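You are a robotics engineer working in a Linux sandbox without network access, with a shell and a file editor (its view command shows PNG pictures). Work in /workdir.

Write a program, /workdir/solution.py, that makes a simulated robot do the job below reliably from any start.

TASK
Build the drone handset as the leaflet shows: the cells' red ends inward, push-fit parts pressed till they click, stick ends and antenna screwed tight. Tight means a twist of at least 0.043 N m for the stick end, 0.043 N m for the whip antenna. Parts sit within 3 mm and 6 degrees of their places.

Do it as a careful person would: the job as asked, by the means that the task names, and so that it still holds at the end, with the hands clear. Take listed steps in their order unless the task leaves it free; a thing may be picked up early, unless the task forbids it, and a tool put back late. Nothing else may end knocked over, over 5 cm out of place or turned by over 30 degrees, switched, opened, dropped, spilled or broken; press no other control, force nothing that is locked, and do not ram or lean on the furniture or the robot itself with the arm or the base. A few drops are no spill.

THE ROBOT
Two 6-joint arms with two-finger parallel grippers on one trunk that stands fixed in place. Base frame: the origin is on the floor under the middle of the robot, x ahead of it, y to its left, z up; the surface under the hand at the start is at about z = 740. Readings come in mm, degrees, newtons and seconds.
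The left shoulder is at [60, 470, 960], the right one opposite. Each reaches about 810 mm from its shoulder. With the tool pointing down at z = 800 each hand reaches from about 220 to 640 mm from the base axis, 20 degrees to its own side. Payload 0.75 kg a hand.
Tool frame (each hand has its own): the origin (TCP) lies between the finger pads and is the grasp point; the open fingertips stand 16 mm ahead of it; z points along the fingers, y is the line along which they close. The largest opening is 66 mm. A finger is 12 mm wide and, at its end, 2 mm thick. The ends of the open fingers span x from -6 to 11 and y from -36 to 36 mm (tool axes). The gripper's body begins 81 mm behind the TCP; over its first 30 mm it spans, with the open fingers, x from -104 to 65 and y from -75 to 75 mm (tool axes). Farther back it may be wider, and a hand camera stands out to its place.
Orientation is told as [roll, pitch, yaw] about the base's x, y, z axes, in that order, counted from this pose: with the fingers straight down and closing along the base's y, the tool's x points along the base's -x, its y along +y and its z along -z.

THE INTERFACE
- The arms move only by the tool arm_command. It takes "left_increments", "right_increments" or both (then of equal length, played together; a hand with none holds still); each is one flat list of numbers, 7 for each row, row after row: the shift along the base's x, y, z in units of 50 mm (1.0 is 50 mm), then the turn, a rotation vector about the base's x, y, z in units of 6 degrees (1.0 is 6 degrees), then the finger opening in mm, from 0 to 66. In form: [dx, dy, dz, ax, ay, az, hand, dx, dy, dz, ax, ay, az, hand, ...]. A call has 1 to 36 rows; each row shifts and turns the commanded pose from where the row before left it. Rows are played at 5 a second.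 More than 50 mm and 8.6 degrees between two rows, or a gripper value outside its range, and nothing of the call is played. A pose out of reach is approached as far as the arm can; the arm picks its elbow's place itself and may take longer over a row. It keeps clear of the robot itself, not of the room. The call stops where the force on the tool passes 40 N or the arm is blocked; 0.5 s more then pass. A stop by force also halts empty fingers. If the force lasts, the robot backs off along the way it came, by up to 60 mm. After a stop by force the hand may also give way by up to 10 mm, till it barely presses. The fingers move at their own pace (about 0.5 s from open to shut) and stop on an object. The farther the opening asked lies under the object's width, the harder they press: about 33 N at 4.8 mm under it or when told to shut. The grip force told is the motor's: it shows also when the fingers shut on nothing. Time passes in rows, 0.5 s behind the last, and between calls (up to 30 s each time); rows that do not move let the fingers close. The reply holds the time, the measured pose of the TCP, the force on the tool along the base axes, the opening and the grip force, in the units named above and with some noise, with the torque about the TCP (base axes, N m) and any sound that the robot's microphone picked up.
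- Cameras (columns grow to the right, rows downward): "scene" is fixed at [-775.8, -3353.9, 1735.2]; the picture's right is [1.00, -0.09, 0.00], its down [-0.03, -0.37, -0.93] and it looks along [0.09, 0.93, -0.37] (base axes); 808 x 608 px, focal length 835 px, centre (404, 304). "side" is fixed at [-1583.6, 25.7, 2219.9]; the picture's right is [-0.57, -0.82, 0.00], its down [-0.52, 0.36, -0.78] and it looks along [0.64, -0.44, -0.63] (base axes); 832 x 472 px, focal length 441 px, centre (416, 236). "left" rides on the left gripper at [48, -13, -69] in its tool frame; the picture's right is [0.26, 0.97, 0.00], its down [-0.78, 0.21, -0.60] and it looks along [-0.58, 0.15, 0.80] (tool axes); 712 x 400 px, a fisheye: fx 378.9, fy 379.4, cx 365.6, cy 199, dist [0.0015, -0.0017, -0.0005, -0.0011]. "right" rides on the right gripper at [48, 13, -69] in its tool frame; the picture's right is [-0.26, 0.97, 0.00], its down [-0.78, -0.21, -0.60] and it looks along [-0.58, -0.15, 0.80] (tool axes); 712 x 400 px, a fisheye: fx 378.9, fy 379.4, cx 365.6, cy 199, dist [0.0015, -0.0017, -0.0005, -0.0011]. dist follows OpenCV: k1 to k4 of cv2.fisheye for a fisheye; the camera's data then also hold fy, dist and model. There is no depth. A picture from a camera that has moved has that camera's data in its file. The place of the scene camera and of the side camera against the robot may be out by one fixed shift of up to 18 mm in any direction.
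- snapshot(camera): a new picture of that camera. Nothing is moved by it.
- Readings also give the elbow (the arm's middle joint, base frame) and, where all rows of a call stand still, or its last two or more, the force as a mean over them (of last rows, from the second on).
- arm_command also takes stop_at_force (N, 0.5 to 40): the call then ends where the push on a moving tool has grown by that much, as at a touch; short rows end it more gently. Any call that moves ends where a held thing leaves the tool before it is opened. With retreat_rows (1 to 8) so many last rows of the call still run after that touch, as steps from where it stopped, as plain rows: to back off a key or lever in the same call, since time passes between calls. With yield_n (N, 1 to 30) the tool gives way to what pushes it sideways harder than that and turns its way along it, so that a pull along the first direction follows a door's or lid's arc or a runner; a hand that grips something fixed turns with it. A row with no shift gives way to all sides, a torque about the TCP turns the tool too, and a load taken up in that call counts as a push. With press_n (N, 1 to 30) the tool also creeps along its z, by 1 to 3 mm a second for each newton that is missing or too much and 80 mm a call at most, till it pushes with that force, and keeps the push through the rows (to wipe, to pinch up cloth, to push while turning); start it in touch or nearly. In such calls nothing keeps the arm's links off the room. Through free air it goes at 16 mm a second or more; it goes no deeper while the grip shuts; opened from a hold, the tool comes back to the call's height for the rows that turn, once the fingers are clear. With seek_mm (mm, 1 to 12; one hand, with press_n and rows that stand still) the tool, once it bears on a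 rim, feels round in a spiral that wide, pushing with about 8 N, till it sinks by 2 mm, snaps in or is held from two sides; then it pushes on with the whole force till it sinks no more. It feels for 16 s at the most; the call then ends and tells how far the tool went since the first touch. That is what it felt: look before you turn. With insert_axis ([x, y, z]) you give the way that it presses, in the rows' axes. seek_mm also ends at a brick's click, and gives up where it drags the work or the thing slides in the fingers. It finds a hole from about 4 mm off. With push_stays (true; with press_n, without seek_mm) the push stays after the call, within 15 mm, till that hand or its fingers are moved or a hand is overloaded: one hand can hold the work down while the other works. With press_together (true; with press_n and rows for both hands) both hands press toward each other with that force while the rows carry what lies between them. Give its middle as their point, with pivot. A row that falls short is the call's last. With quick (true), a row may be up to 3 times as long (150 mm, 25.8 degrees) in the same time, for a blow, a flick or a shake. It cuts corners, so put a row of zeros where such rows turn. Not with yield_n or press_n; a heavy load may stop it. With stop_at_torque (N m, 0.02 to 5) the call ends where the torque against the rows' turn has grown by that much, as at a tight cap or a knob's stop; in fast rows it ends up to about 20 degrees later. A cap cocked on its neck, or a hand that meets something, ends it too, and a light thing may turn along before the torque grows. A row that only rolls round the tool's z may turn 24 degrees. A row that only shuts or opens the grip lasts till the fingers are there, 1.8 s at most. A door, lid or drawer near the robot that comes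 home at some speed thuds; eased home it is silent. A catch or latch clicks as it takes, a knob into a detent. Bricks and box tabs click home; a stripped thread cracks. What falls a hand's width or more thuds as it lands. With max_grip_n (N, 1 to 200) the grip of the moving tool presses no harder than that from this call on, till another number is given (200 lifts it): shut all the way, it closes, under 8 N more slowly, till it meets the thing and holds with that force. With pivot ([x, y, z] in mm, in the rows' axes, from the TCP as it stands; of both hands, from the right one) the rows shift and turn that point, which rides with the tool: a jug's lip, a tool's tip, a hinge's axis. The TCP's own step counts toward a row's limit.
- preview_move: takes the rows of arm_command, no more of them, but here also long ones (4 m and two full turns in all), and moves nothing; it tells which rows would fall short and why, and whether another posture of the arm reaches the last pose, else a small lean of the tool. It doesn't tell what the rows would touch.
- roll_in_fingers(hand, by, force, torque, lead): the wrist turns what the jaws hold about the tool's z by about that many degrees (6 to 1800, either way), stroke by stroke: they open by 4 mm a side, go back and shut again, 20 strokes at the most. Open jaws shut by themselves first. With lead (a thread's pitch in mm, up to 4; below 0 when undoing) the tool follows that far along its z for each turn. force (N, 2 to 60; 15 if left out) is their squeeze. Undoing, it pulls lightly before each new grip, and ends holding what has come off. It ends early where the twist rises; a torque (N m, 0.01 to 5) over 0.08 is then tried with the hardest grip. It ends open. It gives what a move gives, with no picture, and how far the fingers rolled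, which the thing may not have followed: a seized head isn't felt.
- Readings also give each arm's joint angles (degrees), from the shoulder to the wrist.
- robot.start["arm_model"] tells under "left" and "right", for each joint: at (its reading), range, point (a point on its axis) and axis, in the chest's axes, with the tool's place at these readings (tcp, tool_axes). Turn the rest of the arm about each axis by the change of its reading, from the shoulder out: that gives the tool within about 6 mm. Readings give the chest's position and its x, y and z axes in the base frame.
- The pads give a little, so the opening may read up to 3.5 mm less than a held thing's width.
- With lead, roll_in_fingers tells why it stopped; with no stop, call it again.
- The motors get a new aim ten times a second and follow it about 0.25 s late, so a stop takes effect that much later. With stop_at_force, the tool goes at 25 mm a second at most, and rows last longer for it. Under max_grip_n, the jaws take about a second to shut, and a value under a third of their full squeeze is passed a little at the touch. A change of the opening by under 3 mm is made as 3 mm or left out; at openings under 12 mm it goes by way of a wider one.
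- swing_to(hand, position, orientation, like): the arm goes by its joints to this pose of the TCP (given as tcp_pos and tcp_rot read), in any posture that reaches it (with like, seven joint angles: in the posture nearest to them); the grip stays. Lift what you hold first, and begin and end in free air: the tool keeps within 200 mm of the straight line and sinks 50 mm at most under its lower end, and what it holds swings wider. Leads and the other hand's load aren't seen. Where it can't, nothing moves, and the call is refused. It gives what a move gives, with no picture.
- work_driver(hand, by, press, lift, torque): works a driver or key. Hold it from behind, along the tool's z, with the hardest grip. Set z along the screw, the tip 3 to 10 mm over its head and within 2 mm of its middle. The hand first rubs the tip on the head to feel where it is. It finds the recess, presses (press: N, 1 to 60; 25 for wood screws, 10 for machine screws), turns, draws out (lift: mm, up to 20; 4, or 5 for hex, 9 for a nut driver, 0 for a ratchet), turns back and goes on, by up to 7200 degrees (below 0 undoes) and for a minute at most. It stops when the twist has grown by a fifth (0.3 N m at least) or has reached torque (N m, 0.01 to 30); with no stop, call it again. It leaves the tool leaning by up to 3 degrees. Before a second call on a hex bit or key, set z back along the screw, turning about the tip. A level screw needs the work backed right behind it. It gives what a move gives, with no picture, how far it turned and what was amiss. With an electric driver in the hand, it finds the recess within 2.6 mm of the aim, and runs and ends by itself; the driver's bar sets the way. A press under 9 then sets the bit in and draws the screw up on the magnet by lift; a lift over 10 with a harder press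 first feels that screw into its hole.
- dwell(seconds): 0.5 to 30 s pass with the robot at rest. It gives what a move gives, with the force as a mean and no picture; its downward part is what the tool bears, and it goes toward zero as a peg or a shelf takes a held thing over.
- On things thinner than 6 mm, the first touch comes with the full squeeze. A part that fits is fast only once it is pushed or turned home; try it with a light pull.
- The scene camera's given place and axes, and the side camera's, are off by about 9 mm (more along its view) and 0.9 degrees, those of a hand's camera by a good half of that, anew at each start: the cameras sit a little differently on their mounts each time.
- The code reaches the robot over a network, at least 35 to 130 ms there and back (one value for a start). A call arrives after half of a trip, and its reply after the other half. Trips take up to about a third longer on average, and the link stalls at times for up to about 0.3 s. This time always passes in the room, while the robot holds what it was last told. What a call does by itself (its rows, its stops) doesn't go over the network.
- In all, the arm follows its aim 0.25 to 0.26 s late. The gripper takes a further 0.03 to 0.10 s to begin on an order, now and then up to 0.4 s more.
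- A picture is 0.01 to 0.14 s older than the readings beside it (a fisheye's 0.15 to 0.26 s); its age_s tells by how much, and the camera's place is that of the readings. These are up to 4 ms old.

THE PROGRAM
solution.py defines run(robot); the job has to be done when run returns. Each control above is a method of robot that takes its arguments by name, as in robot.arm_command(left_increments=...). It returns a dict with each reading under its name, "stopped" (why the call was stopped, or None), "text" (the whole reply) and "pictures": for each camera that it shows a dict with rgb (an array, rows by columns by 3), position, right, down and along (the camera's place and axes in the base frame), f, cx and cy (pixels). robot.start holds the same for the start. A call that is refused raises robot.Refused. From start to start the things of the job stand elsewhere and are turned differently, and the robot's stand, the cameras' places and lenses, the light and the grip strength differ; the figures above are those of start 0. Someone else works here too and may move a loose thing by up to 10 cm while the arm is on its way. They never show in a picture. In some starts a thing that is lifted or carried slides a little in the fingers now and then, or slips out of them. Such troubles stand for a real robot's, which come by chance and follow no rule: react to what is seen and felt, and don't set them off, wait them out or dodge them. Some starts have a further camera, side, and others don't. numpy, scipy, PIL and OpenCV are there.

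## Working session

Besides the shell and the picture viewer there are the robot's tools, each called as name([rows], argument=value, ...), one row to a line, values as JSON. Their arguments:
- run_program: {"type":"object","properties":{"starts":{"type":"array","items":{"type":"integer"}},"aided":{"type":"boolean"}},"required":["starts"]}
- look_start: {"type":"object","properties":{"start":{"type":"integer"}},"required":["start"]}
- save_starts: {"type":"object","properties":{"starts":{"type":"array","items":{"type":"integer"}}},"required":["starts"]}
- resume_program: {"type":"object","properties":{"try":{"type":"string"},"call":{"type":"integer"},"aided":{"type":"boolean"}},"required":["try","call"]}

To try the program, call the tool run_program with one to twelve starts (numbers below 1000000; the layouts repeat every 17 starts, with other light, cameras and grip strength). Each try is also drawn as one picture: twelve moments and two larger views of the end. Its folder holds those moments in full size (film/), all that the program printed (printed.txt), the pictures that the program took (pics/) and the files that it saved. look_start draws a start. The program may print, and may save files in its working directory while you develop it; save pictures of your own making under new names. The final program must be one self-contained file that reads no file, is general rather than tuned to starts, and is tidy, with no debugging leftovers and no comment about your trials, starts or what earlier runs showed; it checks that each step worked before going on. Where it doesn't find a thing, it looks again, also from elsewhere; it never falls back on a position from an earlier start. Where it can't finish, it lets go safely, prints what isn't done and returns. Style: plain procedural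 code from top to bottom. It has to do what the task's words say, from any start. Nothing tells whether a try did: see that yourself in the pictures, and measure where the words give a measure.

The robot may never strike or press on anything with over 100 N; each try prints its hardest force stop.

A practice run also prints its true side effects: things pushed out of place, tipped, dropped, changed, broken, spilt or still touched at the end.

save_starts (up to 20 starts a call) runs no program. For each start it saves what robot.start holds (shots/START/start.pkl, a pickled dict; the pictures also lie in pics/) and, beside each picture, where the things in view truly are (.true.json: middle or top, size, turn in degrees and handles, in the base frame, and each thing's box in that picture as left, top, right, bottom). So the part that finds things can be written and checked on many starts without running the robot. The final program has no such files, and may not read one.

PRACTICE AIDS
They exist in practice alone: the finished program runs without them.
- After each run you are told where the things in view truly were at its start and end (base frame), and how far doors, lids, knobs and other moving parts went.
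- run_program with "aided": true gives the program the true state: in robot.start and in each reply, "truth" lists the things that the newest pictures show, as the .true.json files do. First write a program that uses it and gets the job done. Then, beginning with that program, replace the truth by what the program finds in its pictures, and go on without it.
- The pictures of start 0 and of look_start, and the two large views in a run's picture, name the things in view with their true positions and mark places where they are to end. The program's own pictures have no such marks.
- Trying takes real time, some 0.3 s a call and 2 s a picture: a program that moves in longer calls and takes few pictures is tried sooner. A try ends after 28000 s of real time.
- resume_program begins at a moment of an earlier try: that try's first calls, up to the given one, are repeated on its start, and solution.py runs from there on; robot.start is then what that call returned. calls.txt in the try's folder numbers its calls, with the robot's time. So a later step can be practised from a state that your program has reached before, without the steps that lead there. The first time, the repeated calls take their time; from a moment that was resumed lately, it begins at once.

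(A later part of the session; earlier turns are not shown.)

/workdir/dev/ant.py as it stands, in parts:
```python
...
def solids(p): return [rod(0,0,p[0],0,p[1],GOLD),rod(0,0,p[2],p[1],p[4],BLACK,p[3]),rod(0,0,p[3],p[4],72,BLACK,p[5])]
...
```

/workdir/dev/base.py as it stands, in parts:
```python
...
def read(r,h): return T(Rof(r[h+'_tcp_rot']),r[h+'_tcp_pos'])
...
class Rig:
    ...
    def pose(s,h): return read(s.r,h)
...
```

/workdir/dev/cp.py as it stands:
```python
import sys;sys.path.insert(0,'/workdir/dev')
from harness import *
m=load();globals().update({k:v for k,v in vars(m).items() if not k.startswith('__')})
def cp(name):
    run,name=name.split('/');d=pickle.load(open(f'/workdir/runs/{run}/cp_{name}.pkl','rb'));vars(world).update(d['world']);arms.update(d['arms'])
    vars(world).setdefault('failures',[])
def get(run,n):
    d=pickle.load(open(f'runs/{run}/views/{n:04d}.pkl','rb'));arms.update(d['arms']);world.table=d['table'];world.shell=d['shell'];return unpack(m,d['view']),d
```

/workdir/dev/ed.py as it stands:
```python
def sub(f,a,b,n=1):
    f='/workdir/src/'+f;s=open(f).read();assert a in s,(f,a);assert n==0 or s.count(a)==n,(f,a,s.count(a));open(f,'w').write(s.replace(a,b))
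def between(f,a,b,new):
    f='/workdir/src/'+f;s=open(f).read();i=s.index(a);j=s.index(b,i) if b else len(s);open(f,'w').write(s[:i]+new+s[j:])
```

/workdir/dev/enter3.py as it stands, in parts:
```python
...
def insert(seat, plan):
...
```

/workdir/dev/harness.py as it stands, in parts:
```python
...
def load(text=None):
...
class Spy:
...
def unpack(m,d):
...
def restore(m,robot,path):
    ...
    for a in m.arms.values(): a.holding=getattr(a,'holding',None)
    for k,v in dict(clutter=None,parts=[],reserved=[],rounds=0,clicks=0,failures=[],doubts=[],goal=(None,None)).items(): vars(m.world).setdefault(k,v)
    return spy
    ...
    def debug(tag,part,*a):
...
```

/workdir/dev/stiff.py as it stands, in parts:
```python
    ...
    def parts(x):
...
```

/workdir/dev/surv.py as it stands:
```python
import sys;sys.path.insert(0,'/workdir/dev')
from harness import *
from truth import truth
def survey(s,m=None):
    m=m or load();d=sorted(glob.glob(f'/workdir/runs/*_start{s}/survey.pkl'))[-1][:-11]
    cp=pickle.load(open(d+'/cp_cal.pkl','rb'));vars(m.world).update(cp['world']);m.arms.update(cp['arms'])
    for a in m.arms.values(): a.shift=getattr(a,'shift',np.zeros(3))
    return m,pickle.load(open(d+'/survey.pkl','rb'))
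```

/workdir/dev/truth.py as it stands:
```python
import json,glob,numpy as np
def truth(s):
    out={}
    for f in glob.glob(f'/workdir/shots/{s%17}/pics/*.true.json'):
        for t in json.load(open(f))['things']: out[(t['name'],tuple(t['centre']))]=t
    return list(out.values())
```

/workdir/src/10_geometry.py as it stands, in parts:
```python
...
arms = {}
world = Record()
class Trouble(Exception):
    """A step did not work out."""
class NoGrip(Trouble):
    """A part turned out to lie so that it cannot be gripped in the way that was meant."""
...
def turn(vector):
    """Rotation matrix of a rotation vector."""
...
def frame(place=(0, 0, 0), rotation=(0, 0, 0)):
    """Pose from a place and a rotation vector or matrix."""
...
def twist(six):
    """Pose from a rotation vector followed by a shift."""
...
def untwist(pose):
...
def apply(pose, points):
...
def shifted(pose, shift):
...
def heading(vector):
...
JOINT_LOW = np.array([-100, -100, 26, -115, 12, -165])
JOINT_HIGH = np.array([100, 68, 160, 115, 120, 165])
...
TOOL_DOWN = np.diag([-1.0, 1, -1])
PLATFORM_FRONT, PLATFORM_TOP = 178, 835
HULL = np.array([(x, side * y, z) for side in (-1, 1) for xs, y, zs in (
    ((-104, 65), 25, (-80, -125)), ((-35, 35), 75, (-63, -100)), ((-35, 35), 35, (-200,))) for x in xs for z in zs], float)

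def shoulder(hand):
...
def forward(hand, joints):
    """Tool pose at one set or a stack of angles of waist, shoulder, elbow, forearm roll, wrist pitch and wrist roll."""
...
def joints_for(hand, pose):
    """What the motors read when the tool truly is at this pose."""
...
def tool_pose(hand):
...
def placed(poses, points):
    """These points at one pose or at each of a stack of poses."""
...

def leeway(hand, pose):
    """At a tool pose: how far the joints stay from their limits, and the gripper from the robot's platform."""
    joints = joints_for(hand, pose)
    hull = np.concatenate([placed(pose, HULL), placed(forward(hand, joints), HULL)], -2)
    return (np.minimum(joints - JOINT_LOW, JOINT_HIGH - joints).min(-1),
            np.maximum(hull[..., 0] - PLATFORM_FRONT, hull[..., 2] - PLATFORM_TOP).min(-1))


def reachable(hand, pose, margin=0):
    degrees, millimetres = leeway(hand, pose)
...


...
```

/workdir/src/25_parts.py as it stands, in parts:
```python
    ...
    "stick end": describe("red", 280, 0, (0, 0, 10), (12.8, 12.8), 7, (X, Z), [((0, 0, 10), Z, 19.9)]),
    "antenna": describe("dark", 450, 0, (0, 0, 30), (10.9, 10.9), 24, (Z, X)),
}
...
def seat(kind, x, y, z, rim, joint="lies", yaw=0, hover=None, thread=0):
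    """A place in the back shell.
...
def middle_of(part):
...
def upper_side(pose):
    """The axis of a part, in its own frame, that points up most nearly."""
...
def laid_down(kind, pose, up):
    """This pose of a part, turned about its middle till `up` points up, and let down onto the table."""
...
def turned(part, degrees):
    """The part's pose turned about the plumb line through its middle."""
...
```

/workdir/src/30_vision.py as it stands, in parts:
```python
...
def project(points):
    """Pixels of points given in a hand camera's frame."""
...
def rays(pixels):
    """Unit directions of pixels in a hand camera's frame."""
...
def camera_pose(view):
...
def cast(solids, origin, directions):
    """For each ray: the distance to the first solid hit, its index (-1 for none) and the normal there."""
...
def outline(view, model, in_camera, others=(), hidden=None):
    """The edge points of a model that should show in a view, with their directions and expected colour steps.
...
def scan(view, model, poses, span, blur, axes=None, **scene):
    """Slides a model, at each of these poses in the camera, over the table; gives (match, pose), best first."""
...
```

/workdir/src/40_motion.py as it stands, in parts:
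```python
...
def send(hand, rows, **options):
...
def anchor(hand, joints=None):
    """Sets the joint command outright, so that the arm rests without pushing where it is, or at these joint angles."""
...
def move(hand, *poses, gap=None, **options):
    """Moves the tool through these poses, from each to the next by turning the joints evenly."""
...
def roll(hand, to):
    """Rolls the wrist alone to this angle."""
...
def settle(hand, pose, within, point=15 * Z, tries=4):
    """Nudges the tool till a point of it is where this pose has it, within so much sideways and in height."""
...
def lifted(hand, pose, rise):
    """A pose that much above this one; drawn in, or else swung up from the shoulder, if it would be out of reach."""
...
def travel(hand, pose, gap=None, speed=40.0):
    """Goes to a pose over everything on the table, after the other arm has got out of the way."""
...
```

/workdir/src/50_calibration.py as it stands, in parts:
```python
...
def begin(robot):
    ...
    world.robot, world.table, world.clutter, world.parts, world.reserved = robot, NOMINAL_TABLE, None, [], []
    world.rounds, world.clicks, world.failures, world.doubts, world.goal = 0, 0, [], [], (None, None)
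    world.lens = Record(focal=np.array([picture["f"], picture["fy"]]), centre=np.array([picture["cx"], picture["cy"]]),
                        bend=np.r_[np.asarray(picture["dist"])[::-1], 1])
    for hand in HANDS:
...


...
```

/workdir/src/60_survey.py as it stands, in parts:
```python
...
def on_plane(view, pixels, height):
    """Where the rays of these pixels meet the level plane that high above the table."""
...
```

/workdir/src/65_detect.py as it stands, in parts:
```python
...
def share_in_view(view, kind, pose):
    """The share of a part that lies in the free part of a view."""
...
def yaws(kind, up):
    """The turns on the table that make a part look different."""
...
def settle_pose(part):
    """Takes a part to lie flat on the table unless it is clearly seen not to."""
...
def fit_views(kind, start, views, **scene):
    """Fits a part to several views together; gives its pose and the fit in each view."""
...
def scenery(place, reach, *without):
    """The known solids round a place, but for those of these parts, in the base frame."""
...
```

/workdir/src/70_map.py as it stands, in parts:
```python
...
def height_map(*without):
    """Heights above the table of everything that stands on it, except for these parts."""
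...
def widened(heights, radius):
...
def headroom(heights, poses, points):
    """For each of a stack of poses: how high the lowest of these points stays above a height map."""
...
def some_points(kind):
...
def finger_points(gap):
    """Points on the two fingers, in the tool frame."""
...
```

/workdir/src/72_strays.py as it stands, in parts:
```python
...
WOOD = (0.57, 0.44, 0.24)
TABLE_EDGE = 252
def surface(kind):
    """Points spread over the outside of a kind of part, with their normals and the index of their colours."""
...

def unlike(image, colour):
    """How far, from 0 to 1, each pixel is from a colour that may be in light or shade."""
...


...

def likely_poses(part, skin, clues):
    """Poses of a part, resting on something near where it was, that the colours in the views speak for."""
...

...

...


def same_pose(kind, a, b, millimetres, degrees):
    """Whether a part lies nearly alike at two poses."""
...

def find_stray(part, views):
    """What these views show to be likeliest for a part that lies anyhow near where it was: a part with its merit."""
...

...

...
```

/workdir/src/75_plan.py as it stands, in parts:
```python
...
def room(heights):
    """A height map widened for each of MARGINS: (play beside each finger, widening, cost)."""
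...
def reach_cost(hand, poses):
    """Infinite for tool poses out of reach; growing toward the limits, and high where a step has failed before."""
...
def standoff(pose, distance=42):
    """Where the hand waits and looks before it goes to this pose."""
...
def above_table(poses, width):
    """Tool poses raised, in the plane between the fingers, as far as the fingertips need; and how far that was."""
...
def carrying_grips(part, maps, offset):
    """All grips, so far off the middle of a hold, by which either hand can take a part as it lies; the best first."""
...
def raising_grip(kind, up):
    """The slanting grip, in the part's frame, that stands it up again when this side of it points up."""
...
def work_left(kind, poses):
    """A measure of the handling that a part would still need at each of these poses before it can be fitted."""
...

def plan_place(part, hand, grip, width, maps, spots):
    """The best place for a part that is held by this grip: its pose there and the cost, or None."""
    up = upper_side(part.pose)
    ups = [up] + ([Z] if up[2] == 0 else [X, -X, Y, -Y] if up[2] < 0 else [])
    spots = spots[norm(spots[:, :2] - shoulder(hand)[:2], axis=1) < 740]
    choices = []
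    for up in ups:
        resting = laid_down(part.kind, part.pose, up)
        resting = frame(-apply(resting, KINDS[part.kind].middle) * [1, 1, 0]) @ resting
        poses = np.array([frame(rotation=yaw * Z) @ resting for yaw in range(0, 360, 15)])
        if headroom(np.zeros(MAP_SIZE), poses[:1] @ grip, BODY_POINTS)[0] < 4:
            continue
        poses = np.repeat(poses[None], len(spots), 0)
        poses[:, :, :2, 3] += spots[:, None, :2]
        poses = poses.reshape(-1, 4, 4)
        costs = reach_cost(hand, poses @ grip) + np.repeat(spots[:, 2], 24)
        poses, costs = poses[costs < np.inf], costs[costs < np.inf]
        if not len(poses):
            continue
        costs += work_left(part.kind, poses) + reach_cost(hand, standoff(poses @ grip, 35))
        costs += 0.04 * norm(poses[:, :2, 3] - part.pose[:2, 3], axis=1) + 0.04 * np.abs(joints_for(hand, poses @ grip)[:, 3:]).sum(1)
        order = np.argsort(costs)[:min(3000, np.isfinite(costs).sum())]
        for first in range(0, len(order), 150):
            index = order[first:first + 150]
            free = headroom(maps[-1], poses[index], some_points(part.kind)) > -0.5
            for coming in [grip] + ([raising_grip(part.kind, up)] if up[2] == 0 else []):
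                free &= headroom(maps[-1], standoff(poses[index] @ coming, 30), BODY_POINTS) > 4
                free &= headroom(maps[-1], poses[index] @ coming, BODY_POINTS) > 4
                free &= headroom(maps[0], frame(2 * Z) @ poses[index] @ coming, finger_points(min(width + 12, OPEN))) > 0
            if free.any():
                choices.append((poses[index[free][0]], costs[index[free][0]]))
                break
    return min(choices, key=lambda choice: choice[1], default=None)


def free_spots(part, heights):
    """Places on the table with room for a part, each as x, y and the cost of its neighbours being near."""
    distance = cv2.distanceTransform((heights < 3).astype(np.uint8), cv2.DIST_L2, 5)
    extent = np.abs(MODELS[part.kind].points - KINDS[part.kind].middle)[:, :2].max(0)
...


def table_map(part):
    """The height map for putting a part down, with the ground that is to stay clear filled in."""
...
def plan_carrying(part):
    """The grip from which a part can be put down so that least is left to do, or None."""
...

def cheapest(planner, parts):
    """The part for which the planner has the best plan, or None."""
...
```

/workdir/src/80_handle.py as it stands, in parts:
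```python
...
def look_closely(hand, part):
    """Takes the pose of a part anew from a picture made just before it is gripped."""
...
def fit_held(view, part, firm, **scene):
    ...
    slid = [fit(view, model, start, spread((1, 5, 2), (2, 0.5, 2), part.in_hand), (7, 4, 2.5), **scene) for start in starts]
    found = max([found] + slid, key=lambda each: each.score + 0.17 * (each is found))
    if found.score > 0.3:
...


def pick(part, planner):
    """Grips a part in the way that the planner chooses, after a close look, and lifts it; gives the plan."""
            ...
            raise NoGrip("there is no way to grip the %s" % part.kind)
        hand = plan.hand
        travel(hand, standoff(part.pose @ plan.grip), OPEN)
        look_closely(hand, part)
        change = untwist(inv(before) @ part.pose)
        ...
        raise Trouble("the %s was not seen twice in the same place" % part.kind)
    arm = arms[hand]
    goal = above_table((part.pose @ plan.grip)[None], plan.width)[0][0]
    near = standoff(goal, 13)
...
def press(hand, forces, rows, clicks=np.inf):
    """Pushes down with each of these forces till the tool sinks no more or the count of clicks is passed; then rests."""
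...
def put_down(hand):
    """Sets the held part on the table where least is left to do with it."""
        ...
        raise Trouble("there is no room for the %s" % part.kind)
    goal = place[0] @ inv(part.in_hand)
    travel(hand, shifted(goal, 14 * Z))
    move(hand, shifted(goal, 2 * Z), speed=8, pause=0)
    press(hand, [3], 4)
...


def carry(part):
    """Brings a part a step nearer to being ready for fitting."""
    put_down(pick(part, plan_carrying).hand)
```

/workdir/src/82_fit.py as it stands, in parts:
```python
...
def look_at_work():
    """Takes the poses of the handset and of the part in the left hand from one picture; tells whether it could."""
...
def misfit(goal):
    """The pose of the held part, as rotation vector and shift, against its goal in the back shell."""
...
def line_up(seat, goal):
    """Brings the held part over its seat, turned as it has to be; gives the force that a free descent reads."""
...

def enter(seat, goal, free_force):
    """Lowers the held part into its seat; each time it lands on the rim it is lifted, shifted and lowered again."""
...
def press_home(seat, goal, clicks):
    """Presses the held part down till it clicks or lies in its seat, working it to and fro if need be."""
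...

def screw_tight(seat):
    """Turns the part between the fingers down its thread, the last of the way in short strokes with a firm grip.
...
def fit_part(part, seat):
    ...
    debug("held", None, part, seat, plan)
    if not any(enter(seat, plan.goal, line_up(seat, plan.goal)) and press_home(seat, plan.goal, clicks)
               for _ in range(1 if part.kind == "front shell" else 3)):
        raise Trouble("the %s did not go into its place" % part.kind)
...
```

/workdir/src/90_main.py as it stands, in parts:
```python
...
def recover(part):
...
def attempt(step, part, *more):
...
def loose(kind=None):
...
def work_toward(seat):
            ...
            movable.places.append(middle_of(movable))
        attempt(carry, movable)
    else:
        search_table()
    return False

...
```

View /tmp/m.jpg

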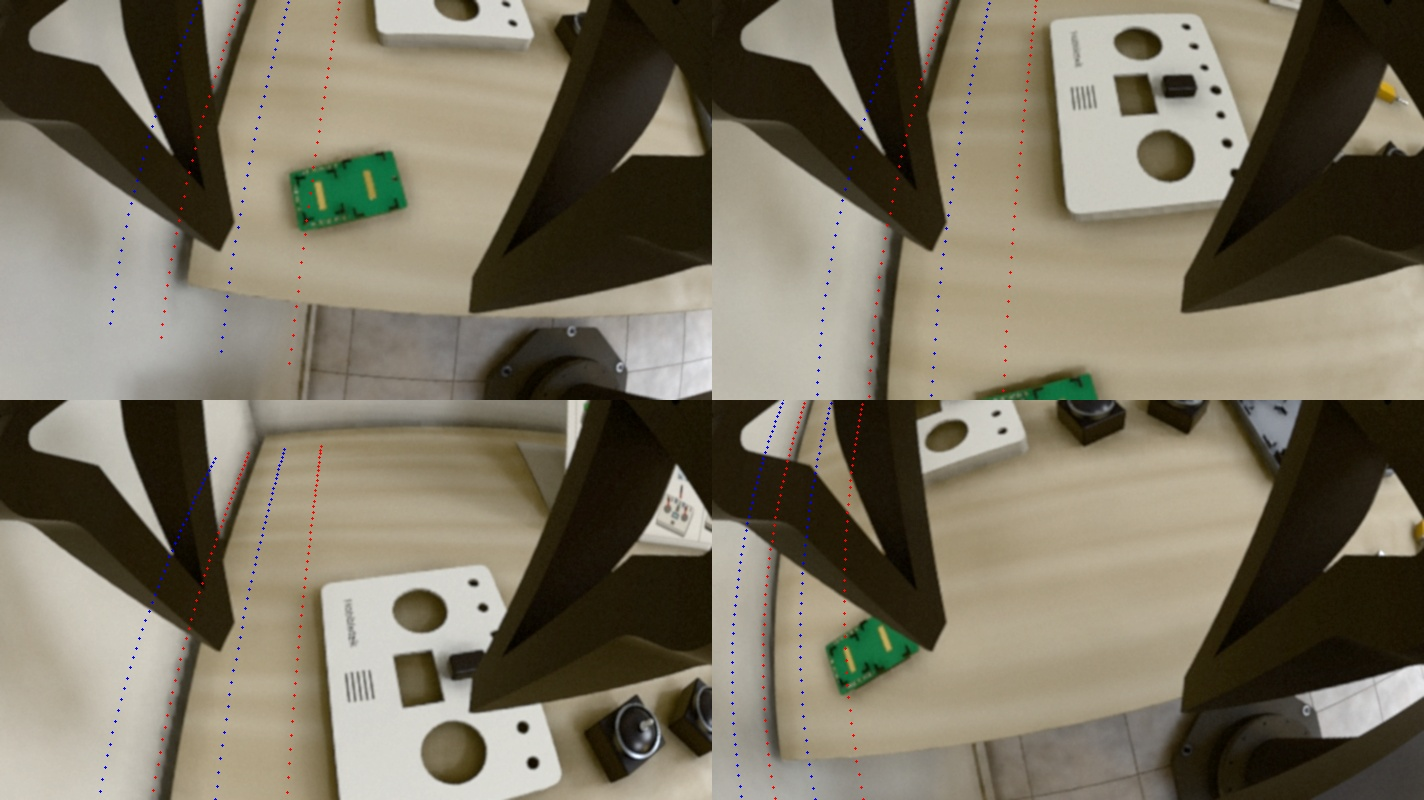

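```bash
cd /workdir && python3 - <<'E'
import sys;sys.path.insert(0,'/workdir/dev')
from surv import *
from truth import truth
for s in range(17):
    m,S=survey(s);V=[unpack(m,d) for d in S[:27]];V=sorted(V,key=lambda v:-m.camera_pose(v)[1,3])[:5];res=[]
    for x in (330,450,600):
        ys=np.arange(600,800);acc=np.zeros(len(ys));cnt=acc+1e-6
        for v in V:
            u=m.project(m.apply(m.inv(m.camera_pose(v)),np.c_[0*ys+x,ys,0*ys+m.world.table])).round().astype(int);ok=((u>=0)&(u<[712,400])).all(1);u=u.clip(0,[711,399]);ok&=v.free[u[:,1],u[:,0]]
            acc+=ok*v.image[u[:,1],u[:,0],1];cnt=cnt+ok
        p=np.where(cnt>.5,acc/cnt,np.nan);d=p[4:]-p[:-4];k=np.nanargmin(d[50:])+50;res.append(int(ys[k+2]))
    T=[t for t in truth(s) if 'centre' in t and t['centre'][0]<760 and 200<t['centre'][0] and abs(t['centre'][1])<720]
    t=max(T,key=lambda t:t['centre'][1]);print(s,res,t['name'],np.array(t['centre']).round())
E
```

```text
0 [683, 682, 681] main board [421. 426. 746.]
1 [733, 764, 794] main board [374. 482. 746.]
2 [764, 708, 780] main board [467. 473. 746.]
3 [796, 721, 770] stick gimbal [329. 276. 763.]
4 [742, 767, 780] stick gimbal [335. 303. 763.]
5 [684, 685, 686] stick gimbal [398. 409. 763.]
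6 [684, 684, 684] stick gimbal [350. 533. 763.]
7 [775, 763, 743] main board [394. 436. 746.]
8 [722, 793, 766] main board [484. 489. 746.]
9 [684, 686, 685] stick gimbal [376. 423. 763.]
10 [793, 727, 766] main board [358. 376. 746.]
11 [685, 684, 685] stick gimbal [317. 563. 763.]
12 [684, 683, 682] main board [325. 574. 746.]
13 [783, 783, 782] handset front shell [550. 496. 755.]Traceback (most recent call last):
  File "<stdin>", line 5, in <module>
  File "/workdir/dev/surv.py", line 5, in survey
    m=m or load();d=sorted(glob.glob(f'/workdir/runs/*_start{s}/survey.pkl'))[-1][:-11]
                    ~~~~~~~~~~~~~~~~~~~~~~~~~~~~~~~~~~~~~~~~~~~~~~~~~~~~~~~~~^^^^
IndexError: list index out of range
```

```bash
cd /workdir && cat > /tmp/e.py <<'E'
import sys;sys.path.insert(0,'/workdir/dev')
from ed import *
sub('10_geometry.py','PLATFORM_FRONT, PLATFORM_TOP = 178, 835','PLATFORM_FRONT, PLATFORM_TOP, WALL = 178, 835, 705')
sub('10_geometry.py','''HULL = np.array([(x, side * y, z) for side in (-1, 1) for xs, y, zs in (
    ((-104, 65), 25, (-80, -125)), ((-35, 35), 75, (-63, -100)), ((-35, 35), 35, (-200,))) for x in xs for z in zs], float)''',
'''HULL = np.array([point for spans in (((-104, 65), (-25, 25), (-80, -125)), ((-35, 35), (-75, 75), (-63, -100)),
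                                     ((-35, 35), (-35, 35), (-200,)), ((0,), (0,), (-240,)))
                 for point in itertools.product(*spans)], float)''')
between('10_geometry.py','def leeway','def reachable','''def leeway(hand, pose):
    """At a tool pose: how far the joints stay from their limits, and the gripper from the platform and the wall."""
    joints = joints_for(hand, pose)
    x, y, z = np.moveaxis(np.concatenate([placed(pose, HULL), placed(forward(hand, joints), HULL)], -2), -1, 0)
    return (np.minimum(joints - JOINT_LOW, JOINT_HIGH - joints).min(-1),
            np.minimum(np.maximum(x - PLATFORM_FRONT, z - PLATFORM_TOP), WALL - np.abs(y)).min(-1))


''')
sub('25_parts.py','(10.9, 10.9), 24, (Z, X))','(10.9, 10.9), 32, (Z, X))')
sub('80_handle.py','''    found = max([found] + slid, key=lambda each: each.score + 0.17 * (each is found))''',
'''    debug("lengths", None, float(found.length), float(found.score), [round(float(each.score), 2) for each in slid])
    found = max([found] + slid, key=lambda each: each.score + (each is found) * (0.13 + 3 / (found.length + 5)))''')
sub('82_fit.py','def enter(','''def feel_stud(seat, goal):
    """Sets the held part down beside the middle of its stud; gives the goal as the height that was felt corrects it.

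    The pictures tell least along the line of sight, so that is where the error is taken to lie.
    """
    arm = arms["left"]
    move("left", world.shell @ goal @ frame((seat.rim + 2) * Z) @ inv(arm.holding.in_hand) @ frame(3.5 * Y), speed=8)
    press("left", [4], 4)
    look_at_work()
    sight = goal[:3, 3] - (inv(world.shell) @ tool_pose("left") @ arm.mount)[:3, 3]
    debug("felt", None, misfit(goal), seat.rim)
    return shifted(goal, sight / sight[2] * np.clip(misfit(goal)[5] - seat.rim, -3, 7))


def enter(''')
sub('82_fit.py','''def screw_tight(seat):''','''def insert(seat, goal, clicks):
    """Brings the held part into its seat, or onto the start of its thread; tells whether it got there."""
    free_force = line_up(seat, goal)
    if seat.joint == "screws":
        goal = feel_stud(seat, goal)
    return enter(seat, goal, free_force) and press_home(seat, goal, clicks)


def screw_tight(seat):''')
sub('82_fit.py','''    if not any(enter(seat, plan.goal, line_up(seat, plan.goal)) and press_home(seat, plan.goal, clicks)
               for _ in range(1 if part.kind == "front shell" else 3)):''','''    if not any(insert(seat, plan.goal, clicks) for _ in range(1 if part.kind == "front shell" else 3)):''')
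E
python3 /tmp/e.py; cat dev/plans.py | head -20; C=170 ./ts 043_start13 112 135; C=170 ./ts 043_start8 | grep -n -E "SEAT|SKIP|TROUBLE" | sed -n 8,34p
```

```text
import sys;sys.path.insert(0,'/workdir/dev')
from surv import *
def setup(s):
    m,S=survey(s);V=[unpack(m,d) for d in S[:27]];m.world.parts=pickle.load(open(f'/tmp/parts{s}.pkl','rb'));m.world.reserved=[]
    for p in m.world.parts: p.seat=None;p.places=[]
    for a in m.arms.values(): a.holding=None
    m.map_clutter(V);return m
def desc(m,p,plan):
    g=p.pose@plan.grip;return f"{plan.hand[0]} c{plan.cost:.0f} tilt{m.angle(g[:3,2],-m.Z):.0f} camup{g[2,0]:.1f} lean{g[2,1]:.1f} w{plan.width:.0f} play{plan.play}"
if __name__=='__main__':
  for s in map(int,sys.argv[1:]):
    m=setup(s);m.world.shell=m.frame((440,250,m.world.table),-90*m.Z);print('START',s)
    m.world.parts=[p for p in m.world.parts if np.abs(p.pose[:2,3]-(440,250)).max()>(170 if 'shell' in p.kind else 110)]
    for p in list(m.world.parts):
        seat=[x for x in m.SEATS if x.kind==p.kind][0];out=f'{p.kind} {p.pose[:2,3].round()}: ';t=time.time();keep=p.pose,p.flat
        for k in range(4):
            f=m.plan_fitting(p,seat)
            if f: out+=f'FIT c{f.cost:.0f} play{f.play} rel{f.release}';break
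            c=m.plan_carrying(p)
            if not c: out+='STUCK';break
[114] # TROUBLE a part slipped out of the fingers
[120] # handset 5 0.51 1358.61 [-0.2 0 0 0.4 -0.4 0.1]
[120] # stray main board [(0.58,0.56),(0.58,0.56),(0.58,0.55)] [471.3 227.7 766 ] [-0.2 0.3 1 ] False TRUE 472 229 746 -92 18
[122] # close main board 0.67 0.36 [-0.9 0.7 -0.1 -0.1 0.4 0.4] TRUE 472 229 746 -92 18
[126] # gripped [-0.2 0.3 0 -0.1 1 1.2] 43.5 43.9
[128] # hand main board 0.59 [8.1 -0.3 -0.3 -0.2 1.8 1 ] TRUE 472 228 775 -91 18
[128] # TROUBLE there is no room for the main board
[132] # pressed 3 -inf 5.27
[133] # pressed 3 -inf 22.0
[134] # pressed 3 -inf 21.8
[135] # pressed 3 -inf 21.61
132:[354] # SEAT 7 switch real 1349
149:[398] # SEAT 8 switch real 1516
179:[462] # SEAT 9 switch real 1763
200:[515] # SEAT 10 switch real 1924
201:[1299] # SKIPPED the switch could not be fitted
202:[1299] # SEAT 11 gimbal real 3289
217:[1329] # SEAT 12 gimbal real 3358
234:[1357] # SEAT 13 front shell real 3422
245:[1383] # SEAT 14 knob real 3499
265:[1420] # SEAT 15 knob real 3588
288:[1459] # SEAT 16 stick end real 3689
297:[1476] # TROUBLE there is no way to grip the stick end
301:[1484] # TROUBLE there is no way to grip the stick end
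409:[1613] # TROUBLE the stick end did not go into its place
417:[1629] # TROUBLE there is no way to grip the stick end
422:[1637] # TROUBLE there is no way to grip the stick end
531:[1765] # TROUBLE the stick end did not go into its place
539:[1781] # TROUBLE there is no way to grip the stick end
544:[1789] # TROUBLE there is no way to grip the stick end
653:[1924] # TROUBLE the stick end did not go into its place
660:[1939] # TROUBLE there is no way to grip the stick end
```

```bash
cd /workdir && cat > /tmp/a.py <<'E'
import sys;sys.path.insert(0,'/workdir/dev')
from cp import *
m.debug=lambda *a:0
d=pickle.load(open('runs/043_start13/stray_120.pkl','rb'));vars(world).update(d['world']);v,dd=get('043_start13',128)
part=arms['left'].holding;print(part.in_hand.round(2));world.parts.append(part)
part.in_hand=part.in_hand@twist(np.array([0,0,0,0,0,0.]));part.in_hand=twist(np.array([8.1,-.3,-.3,-.2,1.8,1]))@part.in_hand
part.pose=tool_pose('left')@part.in_hand;print(part.pose.round(2))
heights=table_map(part);maps=room(heights);spots=free_spots(part,heights);print(len(spots),arms['left'].gap)
grip=inv(part.in_hand);resting=laid_down(part.kind,part.pose,Z)
print('body',headroom(np.zeros(MAP_SIZE),resting[None]@grip,BODY_POINTS),'fingers',headroom(np.zeros(MAP_SIZE),frame(2*Z)@resting[None]@grip,finger_points(43.5+12)),headroom(np.zeros(MAP_SIZE),frame(0*Z)@resting[None]@grip,finger_points(43.5)))
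cp('043_start8/done9');arms['left'].holding=None
sw=[p for p in loose('switch')][0];print(sw.pose.round(2),sw.flat)
for p in loose(): print(p.kind,middle_of(p).round(),end='; ')
maps=room(height_map(sw))
for off in (0*Z,-2.5*Z,3*X,-3*X,-4.5*Z): print(off,len(carrying_grips(sw,maps,off)))
h=height_map();c=(middle_of(sw)[:2]-MAP_ORIGIN).astype(int);im=h[c[0]-150:c[0]+100,c[1]-150:c[1]+150][::-1,::-1]
V=[unpack(m,d) for d in pickle.load(open('runs/043_start8/survey.pkl','rb'))[:27]];v=min(V,key=lambda v:norm(camera_pose(v)[:3,3]-middle_of(sw))/(share_in_view(v,'switch',sw.pose)+.01))
a=cv2.applyColorMap((np.sqrt(im/85)*255).astype(np.uint8),cv2.COLORMAP_TURBO);a=cv2.resize(a,(720,600),interpolation=cv2.INTER_NEAREST)
b=cv2.resize((255*np.clip(v.image[::-1,::-1,::-1],0,1)**.8).astype(np.uint8),(1068,600));cv2.imwrite('/tmp/m.jpg',np.hstack([a,b]))
E
python3 /tmp/a.py
```

```text
[[ 0.    0.97 -0.25  5.27]
 [ 1.   -0.   -0.    0.  ]
 [-0.   -0.25 -0.97 15.62]
 [ 0.    0.    0.    1.  ]]
[[ -0.02   0.97  -0.24 473.4 ]
 [ -0.99  -0.06  -0.14 227.75]
 [ -0.15   0.24   0.96 788.88]
 [  0.     0.     0.     1.  ]]
278 43.5
body [61.12] fingers [-1.67] [-2.84]
[[  -0.      0.91   -0.42  675.26]
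 [   0.      0.42    0.91 -181.04]
 [   1.     -0.     -0.    746.17]
 [   0.      0.      0.      1.  ]] True
front shell [625. 448. 765.]; gimbal [320. 420. 755.]; gimbal [434. 378. 755.]; knob [ 388. -333.  747.]; knob [ 343. -307.  747.]; antenna [ 565. -294.  781.]; switch [ 669. -167.  746.]; stick end [ 628. -388.  745.]; stick end [ 483. -207.  745.]; [0. 0. 0.] 0
[-0.  -0.  -2.5] 0
[3. 0. 0.] 0
[-3. -0. -0.] 0
[-0.  -0.  -4.5] 0
```

View /tmp/m.jpg

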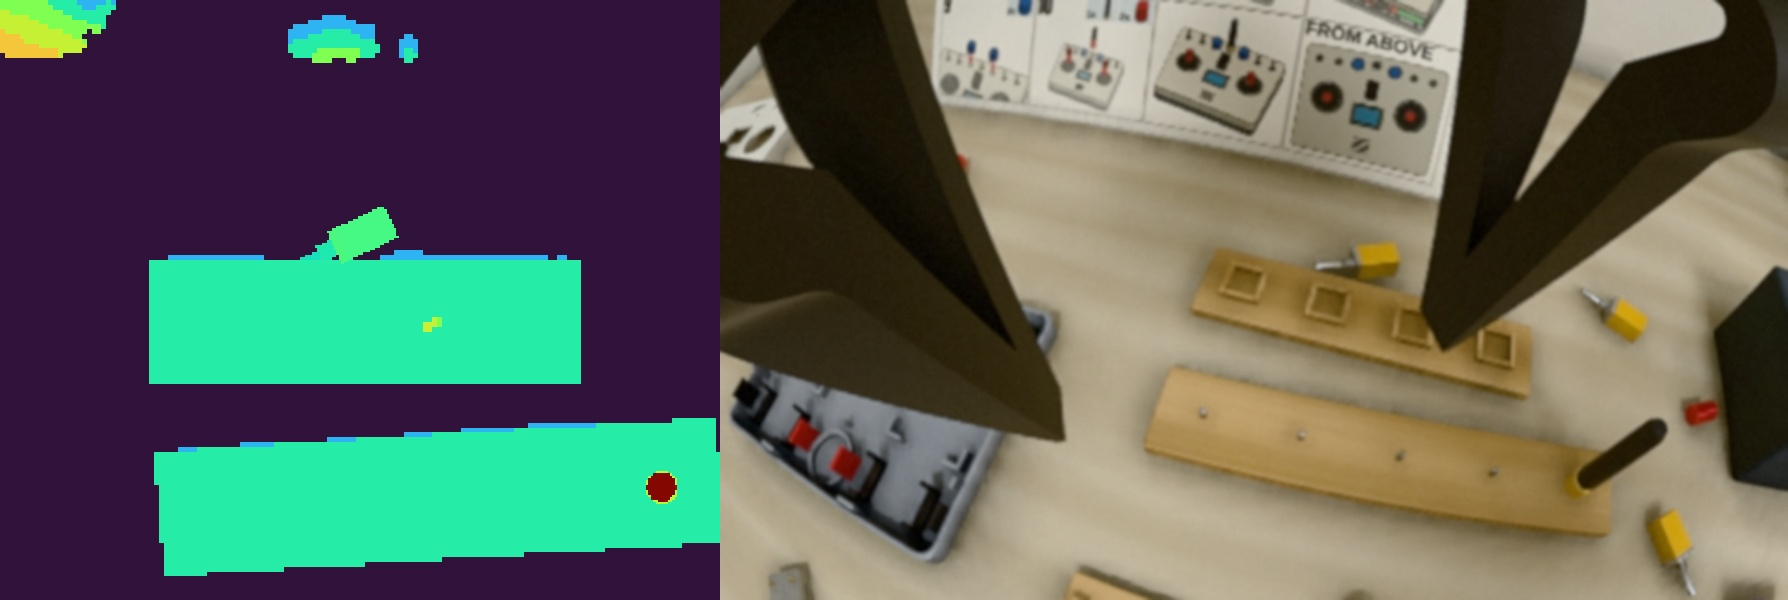

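```bash
cd /workdir && cat > /tmp/e.py <<'E'
import sys;sys.path.insert(0,'/workdir/dev')
from ed import *
between('75_plan.py','def plan_place','def free_spots','''def plan_place(part, hand, grip, width, maps, spots):
    """The best place for a part that is held by this grip: its pose there and the cost, or None."""
    up = upper_side(part.pose)
    ups = [up] + ([Z] if up[2] == 0 else [X, -X, Y, -Y] if up[2] < 0 else [])
    spots = spots[norm(spots[:, :2] - shoulder(hand)[:2], axis=1) < 740]
    choices = []
    for up in ups:
        resting = laid_down(part.kind, part.pose, up)
        resting = frame(-apply(resting, KINDS[part.kind].middle) * [1, 1, 0]) @ resting
        tool, fall = above_table((resting @ grip)[None], width)
        if norm(fall) > 14 or headroom(np.zeros(MAP_SIZE), tool, BODY_POINTS)[0] < 4:
            continue
        held = inv(resting) @ tool[0]
        poses = np.tile([frame(rotation=yaw * Z) @ resting for yaw in range(0, 360, 15)], (len(spots), 1, 1))
        poses[:, :2, 3] += np.repeat(spots[:, :2], 24, 0)
        costs = reach_cost(hand, poses @ held) + np.repeat(spots[:, 2], 24) + 25 * max(0, norm(fall) - 4)
        poses, costs = poses[costs < np.inf], costs[costs < np.inf]
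        if not len(poses):
            continue
        costs += work_left(part.kind, poses) + reach_cost(hand, standoff(poses @ held, 35))
        costs += 0.04 * norm(poses[:, :2, 3] - part.pose[:2, 3], axis=1)
        costs += 0.04 * np.abs(joints_for(hand, poses @ held)[:, 3:]).sum(1)
        order = np.argsort(costs)[:min(3000, np.isfinite(costs).sum())]
        for first in range(0, len(order), 150):
            index = order[first:first + 150]
            free = headroom(maps[-1], poses[index], some_points(part.kind)) > -0.5
            for coming in [held] + ([raising_grip(part.kind, up)] if up[2] == 0 else []):
                tools = poses[index] @ coming
                free &= headroom(maps[-1], standoff(tools, 30), BODY_POINTS) > 4
                free &= headroom(maps[-1], tools, BODY_POINTS) > 4
                free &= headroom(maps[0], frame(2 * Z) @ tools, finger_points(min(width + 12, OPEN))) > 0
            if free.any():
                choices.append((poses[index[free][0]], costs[index[free][0]]))
                break
    return min(choices, key=lambda choice: choice[1], default=None)


''')
sub('75_plan.py','def cheapest(','''def plan_dragging(part):
    """How shut fingertips, set on top of a part, can slide it to more open ground; or None."""
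    heights, middle, points = table_map(part), middle_of(part), some_points(part.kind)
    around, wide = cv2.distanceTransform((heights < 3).astype(np.uint8), cv2.DIST_L2, 5), widened(heights, 4)
    top = np.r_[middle[:2], world.table + height_map()[tuple((middle[:2] - MAP_ORIGIN).astype(int))]]
    plans = []
    for hand, tilt, degrees, length in itertools.product(HANDS, (0, -15, -30, -42), range(0, 360, 15), (35, 55, 75)):
        shift, facing = turn(degrees * Z) @ X * length, turn(heading(top - shoulder(hand)) * Z)
        touch = frame(top, facing @ TOOL_DOWN @ turn(tilt * Y)) @ frame((-7, 0, -15))
        way = np.array([frame(share * shift) for share in np.linspace(0, 1, 8)])
        cost = reach_cost(hand, np.array([standoff(touch), touch, way[-1] @ touch])).sum() + 0.3 * (length - tilt)
        if cost < np.inf and headroom(wide, way @ touch, np.vstack([BODY_POINTS, finger_points(0)])).min() > 0:
            end = middle + shift
            cost += 100 * (headroom(heights, way[2:] @ part.pose, points) < -2).sum() + 0.2 * norm(end - shoulder(hand))
            cost -= 2.5 * min(45, around[tuple((end[:2] - MAP_ORIGIN).astype(int))])
            plans.append(Record(hand=hand, grip=inv(part.pose) @ touch, shift=shift, cost=cost))
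    return min(plans, key=lambda plan: plan.cost, default=None)


def cheapest(''')
between('80_handle.py','def pick(','    arm = arms[hand]\n    goal = above','''def approach(part, planner):
    """Brings a hand near a part as the planner chooses, and looks closely, till plan and part agree; gives the plan."""
    for _ in range(3):
        plan, before = planner(part), part.pose
        if not plan:
            raise NoGrip("there is no way to grip the %s" % part.kind)
        travel(plan.hand, standoff(part.pose @ plan.grip), OPEN)
        look_closely(plan.hand, part)
        change = untwist(inv(before) @ part.pose)
        if norm(change[:3]) < 12 and norm(apply(before, KINDS[part.kind].middle) - middle_of(part)) < 7:
            return plan
    raise Trouble("the %s was not seen twice in the same place" % part.kind)


def pick(part, planner):
    """Grips a part in the way that the planner chooses and lifts it; gives the plan."""
    plan = approach(part, planner)
    hand = plan.hand
''')
sub('80_handle.py','''    hand = plan.hand
    arm = arms[hand]
''','''    hand, arm = plan.hand, arms[plan.hand]
''')
sub('80_handle.py','''    goal = place[0] @ inv(part.in_hand)
    travel(hand, shifted(goal, 14 * Z))
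    move(hand, shifted(goal, 2 * Z), speed=8, pause=0)''','''    goal = above_table((frame(2 * Z) @ place[0] @ inv(part.in_hand))[None], arm.gap)[0][0]
    travel(hand, shifted(goal, 12 * Z))
    move(hand, goal, speed=8, pause=0)''')
sub('80_handle.py','''    put_down(pick(part, plan_carrying).hand)
''','''    put_down(pick(part, plan_carrying).hand)


def drag(part):
    """Slides a part that no hand can grip to more open ground, and looks where it has got to."""
    plan = approach(part, plan_dragging)
    hand, near = plan.hand, frame(5 * Z) @ part.pose @ plan.grip
    move(hand, standoff(near, 20), gap=0, speed=15)
    move(hand, near, speed=8)
    settle(hand, near, (1.5, 2.5))
    press(hand, [4], 4)
    start = tool_pose(hand)
    send(hand, [[*plan.shift / 1000, 0, 0, 0, 0]] * 23, press_n=4, insert_axis=[0.0, 0.0, -1.0])
    anchor(hand)
    part.pose = shifted(part.pose, (tool_pose(hand) - start)[:3, 3] * [1, 1, 0])
    move(hand, lifted(hand, tool_pose(hand), 35), speed=12)
    recover(part)
''')
sub('90_main.py','''        attempt(carry, movable)
    else:''','''        attempt(carry, movable)
    elif cheapest(plan_dragging, parts):
        attempt(drag, cheapest(plan_dragging, parts))
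    else:''')
E
python3 /tmp/e.py; cat > /tmp/a.py <<'E'
import sys;sys.path.insert(0,'/workdir/dev')
from cp import *
m.debug=lambda *a:0
d=pickle.load(open('runs/043_start13/stray_120.pkl','rb'));vars(world).update(d['world']);v,dd=get('043_start13',128)
part=arms['left'].holding;world.parts.append(part)
part.in_hand=twist(np.array([8.1,-.3,-.3,-.2,1.8,1]))@part.in_hand
part.pose=tool_pose('left')@part.in_hand
heights=table_map(part);print(plan_place(part,'left',inv(part.in_hand),43.5,room(heights),free_spots(part,heights)))
cp('043_start8/done9');arms['left'].holding=None
sw=[p for p in loose('switch')][0];t=time.time();p=plan_dragging(sw);print(p,time.time()-t,(sw.pose@p.grip).round(2))
sw.pose=shifted(sw.pose,p.shift);print(plan_carrying(sw).cost)
E
python3 /tmp/a.py; sed -n '/def work_toward/,/def fill/p' src/90_main.py
```

```text
(array([[ -0.47,  -0.88,  -0.  , 348.  ],
       [  0.88,  -0.47,  -0.  , 424.  ],
       [  0.  ,  -0.  ,   1.  , 739.62],
       [  0.  ,   0.  ,   0.  ,   1.  ]]), np.float64(54.751813322913))
namespace(hand='right', grip=array([[-0.5 ,  0.  , -0.87, 23.34],
       [-0.87, -0.03,  0.5 , -1.44],
       [-0.02,  1.  ,  0.01, 14.96],
       [ 0.  ,  0.  ,  0.  ,  1.  ]]), shift=array([ 37.5 , -64.95,   0.  ]), cost=np.float64(93.20579655814021)) 0.6781394481658936 [[  -0.78   -0.44    0.45  667.66]
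 [  -0.39    0.9     0.22 -168.07]
 [  -0.5     0.     -0.87  769.51]
 [   0.      0.      0.      1.  ]]
238.13328009114514
def work_toward(seat):
    """Does the next step toward filling a seat; tells whether it is filled."""
    unstack()
    if not within_reach(seat):
        bring_shell()
    parts = loose(seat.kind)
    ready = cheapest(lambda part: plan_fitting(part, seat), parts)
    if ready:
        return attempt(fit_part, ready, seat)
    movable = cheapest(plan_carrying, parts) or cheapest(plan_carrying, neighbours(parts))
    if movable:
        if movable.kind != seat.kind:
            movable.places.append(middle_of(movable))
        attempt(carry, movable)
    elif cheapest(plan_dragging, parts):
        attempt(drag, cheapest(plan_dragging, parts))
    else:
        search_table()
    return False


def fill(seat):
```

```bash
cd /workdir && cat > /tmp/e.py <<'E'
import sys;sys.path.insert(0,'/workdir/dev')
from ed import *
sub('75_plan.py','0.2 * norm(end - shoulder(hand))','0.5 * norm(end - shoulder(hand))')
sub('75_plan.py','cost -= 2.5 * min(45,','cost -= 3 * min(35,')
sub('80_handle.py','[[*plan.shift / 1000, 0, 0, 0, 0]] * 23','[[*plan.shift / 20 / 50, 0, 0, 0, 0]] * 23')
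between('72_strays.py','def unlike','def likely_poses','''def lit(colours, rise):
    """How colours look on faces whose normals rise that much; upright faces get their light from the table."""
    share = np.clip(rise, 0, 1)[..., None]
    return share * (0.9 * colours - 0.03) + (1 - share) * (colours * [0.5, 0.47, 0.38] + [0.035, 0.02, -0.01])


def unlike(image, colour):
    """How far, from 0 to 1, each pixel is from a colour that may be in light or in shade, which is warmer."""
    wanted = np.log(np.asarray(colour) + 0.05)
    ratio = np.log(np.maximum(image, 0) + 0.05) - wanted
    light = ratio.mean(-1)
    tint = (ratio + light[..., None] * [0.1, 0.03, -0.13]).std(-1)
    squares = ((tint / (0.02 + 0.2 * wanted.std(-1) + 0.012 / np.exp(wanted.mean(-1)))) ** 2
               + (light / np.where(light > 0, 0.45, 0.6)) ** 2)
    return squares / (squares + 1.5)


def evidence(view, colours, others):
    """For every second pixel: how much better each colour, at three slants, explains it than these solids do."""
    pixels, camera = np.moveaxis(np.mgrid[:HEIGHT:2, :WIDTH:2][::-1], 0, -1), camera_pose(view)
    distance, which, normal = (values.reshape(pixels.shape[:2] + values.shape[1:]) for values in
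                               cast(others, camera[:3, 3], rays(pixels.reshape(-1, 2)) @ camera[:3, :3].T))
    expected = np.where(which[..., None] < 0, TABLE, lit(np.array([s.colour for s in others] + [TABLE])[which], normal[..., 2]))
    image = cv2.GaussianBlur(view.image, (0, 0), 0.8)[::2, ::2]
    known = np.min([unlike(image, np.roll(expected, shift, (0, 1))) for shift in itertools.product((-1, 0, 1), repeat=2)], 0)
    known = np.where(which < 0, np.minimum(known, unlike(image, WOOD)), known)
    counted = view.free[::2, ::2] & (on_plane(view, pixels, 0)[..., 0] > TABLE_EDGE)
    gains = np.array([[(known - unlike(image, lit(np.array(colour), rise))) * counted for rise in (0, 0.5, 1)]
                      for colour in colours])
    return Record(to_camera=inv(camera), gains=np.pad(gains, ((0, 0), (0, 0), (1, 1), (1, 1))), distances=np.pad(distance, 1))


def support(skin, clues, poses):
    """For each of a stack of poses of a part: how much evidence its outside covers in the views."""
    slant, total = np.clip(2 * poses[:, 2, :3] @ skin.normals.T, 0, 2).round().astype(int), 0
    for clue in clues:
        in_camera = clue.to_camera @ poses
        points = placed(in_camera, skin.points)
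        distances = norm(points, axis=2)
        facing = np.maximum(0, -(skin.normals @ np.swapaxes(in_camera[:, :3, :3], 1, 2) * points).sum(2) / distances)
        column, row = np.clip(project(points) / 2 + 1.5, 0, [WIDTH // 2 + 1, HEIGHT // 2 + 1]).astype(int).T
        gains = clue.gains[skin.index, slant, row.T, column.T] * (distances < clue.distances[row.T, column.T] + 3)
        total = total + 4 * (facing * gains).mean(1)
    return total / len(clues)


''')
between('72_strays.py','def find_stray','','''def flat_poses(kind, place, views, others):
    """For each side that a part can lie on: the pose on the table near a place that the edges in a view speak for."""
    view = max(views, key=lambda view: share_in_view(view, kind, frame(place)))
    camera, poses = camera_pose(view), []
    for up in [Z, -Z, X] + [Y] * (KINDS[kind].symmetry in (1, 2)):
        part = Record(kind=kind, pose=laid_down(kind, frame(place - KINDS[kind].middle), up))
        guesses = [inv(camera) @ turned(part, yaw) for yaw in yaws(kind, up)]
        poses += [camera @ pose for _, pose in scan(view, MODELS[kind], guesses, 16, 2.5, others=others)[:1]]
    return poses


def buried(points, solids):
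    """The share of these points that lies well inside any of these solids."""
    inside = np.zeros(len(points), bool)
    for solid in solids:
        inside |= (points @ solid.normals.T < solid.levels - 1.5).all(1)
    return inside.mean()


def find_stray(part, views):
    """What these views show to be likeliest for a part that lies anyhow near where it was: a part with its merit."""
    kind, skin, middle = part.kind, surface(part.kind), KINDS[part.kind].middle
    clues, starts = [evidence(view, skin.colours, scenery(middle_of(part), 220, part)) for view in views], []
    for pose in likely_poses(part, skin, clues):
        if len(starts) < 8 and not any(same_pose(kind, pose, start, 4, 12) for start in starts):
            starts.append(pose)

    def refined(start):
        others = scenery(apply(start, middle), 90, part)
        pose, fits = fit_views(kind, start, views, others=others)
        found = Record(kind=kind, pose=pose, seat=None, places=part.places)
        whole = sum(outline(view, MODELS[kind], each.in_camera).weights.sum() for view, each in zip(views, fits))
        found.edges = np.mean([each.score for each in fits]) * min(1, sum(each.length for each in fits) / (0.6 * whole + 1))
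        found.colours = support(skin, clues, pose[None])[0]
        settle_pose(found)
        found.merit = found.edges + found.colours + 0.08 * found.flat - 2 * buried(apply(pose, skin.points), others)
        found.merit -= 0.3 * sum(same_pose(kind, pose, wrong.pose, 5, 15) for wrong in world.mistakes if wrong.kind == kind)
        return found

    place = apply(starts[0], middle)
    starts += [part.pose] + flat_poses(kind, place, views, scenery(place, 90, part))
    choices = [refined(start) for start in starts]
    for _ in range(3):
        choices = sorted(choices, key=lambda found: -found.merit)[:3]
        choices += [refined(found.pose) for found in choices]
    best = max(choices, key=lambda found: found.merit)
    debug("stray", None, part, views, choices, best)
    return best
''')
sub('50_calibration.py','''    world.rounds, world.clicks, world.failures, world.doubts, world.goal = 0, 0, [], [], (None, None)
''','''    world.rounds, world.clicks, world.goal = 0, 0, (None, None)
    world.failures, world.mistakes, world.doubts = [], [], []
''')
s=open('/workdir/dev/harness.py').read().replace("failures=[],doubts=[]","failures=[],mistakes=[],doubts=[]");open('/workdir/dev/harness.py','w').write(s)
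s=open('/workdir/dev/cp.py').read().replace("def cp(name)","world.mistakes=[]\ndef cp(name)");open('/workdir/dev/cp.py','w').write(s)
E
python3 /tmp/e.py; for s in 12 13; do grep -h "# stray" runs/043_start$s/trace.txt | awk -v s=$s '{print s":"$1,$4,$5}' | tr -d '[]' | awk '{k=$2; c[k]++; if(c[k]<=7) printf "%s %s; ", $1,$2}'; done; python3 dev/stray.py 12:210 12:235 12:301 12:307 13:242 13:258 13:120 7:546 12:313 13:272
```

```text
12:204 display; 12:210 display; 12:235 display; 12:257 display; 12:301 radio; 12:307 radio; 12:313 radio; 12:334 radio; 12:340 radio; 12:348 radio; 12:358 radio; 12:1226 fan; 13:120 main; 13:144 main; 13:167 main; 13:242 display; 13:258 display; 13:272 display; 13:284 display; 13:299 display; 13:313 display; 13:330 display; 12:210 display e0.35 c0.64 m0.91  tilt 125 true 156 off [  7. -10. -12.] 29s
12:235 display e0.65 c0.32 m1.05 flat tilt 90 true 90 off [-2.  0.  1.] 25s
12:301 radio module e0.63 c0.46 m1.05 flat tilt 90 true 90 off [ 1. -3.  1.] 23s
12:307 radio module e0.47 c0.40 m0.89 flat tilt 90 true 90 off [-2. -1.  1.] 18s
13:242 display e0.58 c0.14 m0.79 flat tilt 90 true 90 off [-1. -1. -0.] 25s
13:258 display e0.61 c0.14 m0.82 flat tilt 180 true 180 off [-3. -2.  0.] 27s
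13:120 main board e0.58 c0.47 m1.05  tilt 18 true 18 off [-0. -1.  1.] 42s
7:546 switch e0.38 c0.23 m0.69 flat tilt 0 true 0 off [-0.  0. -0.] 22s
12:313 radio module e0.38 c0.16 m0.43 flat tilt 90 true 90 off [ 3. -1.  1.] 21s
13:272 display e0.60 c0.22 m0.82  tilt 118 true 180 off [2. 2. 2.] 25s
```

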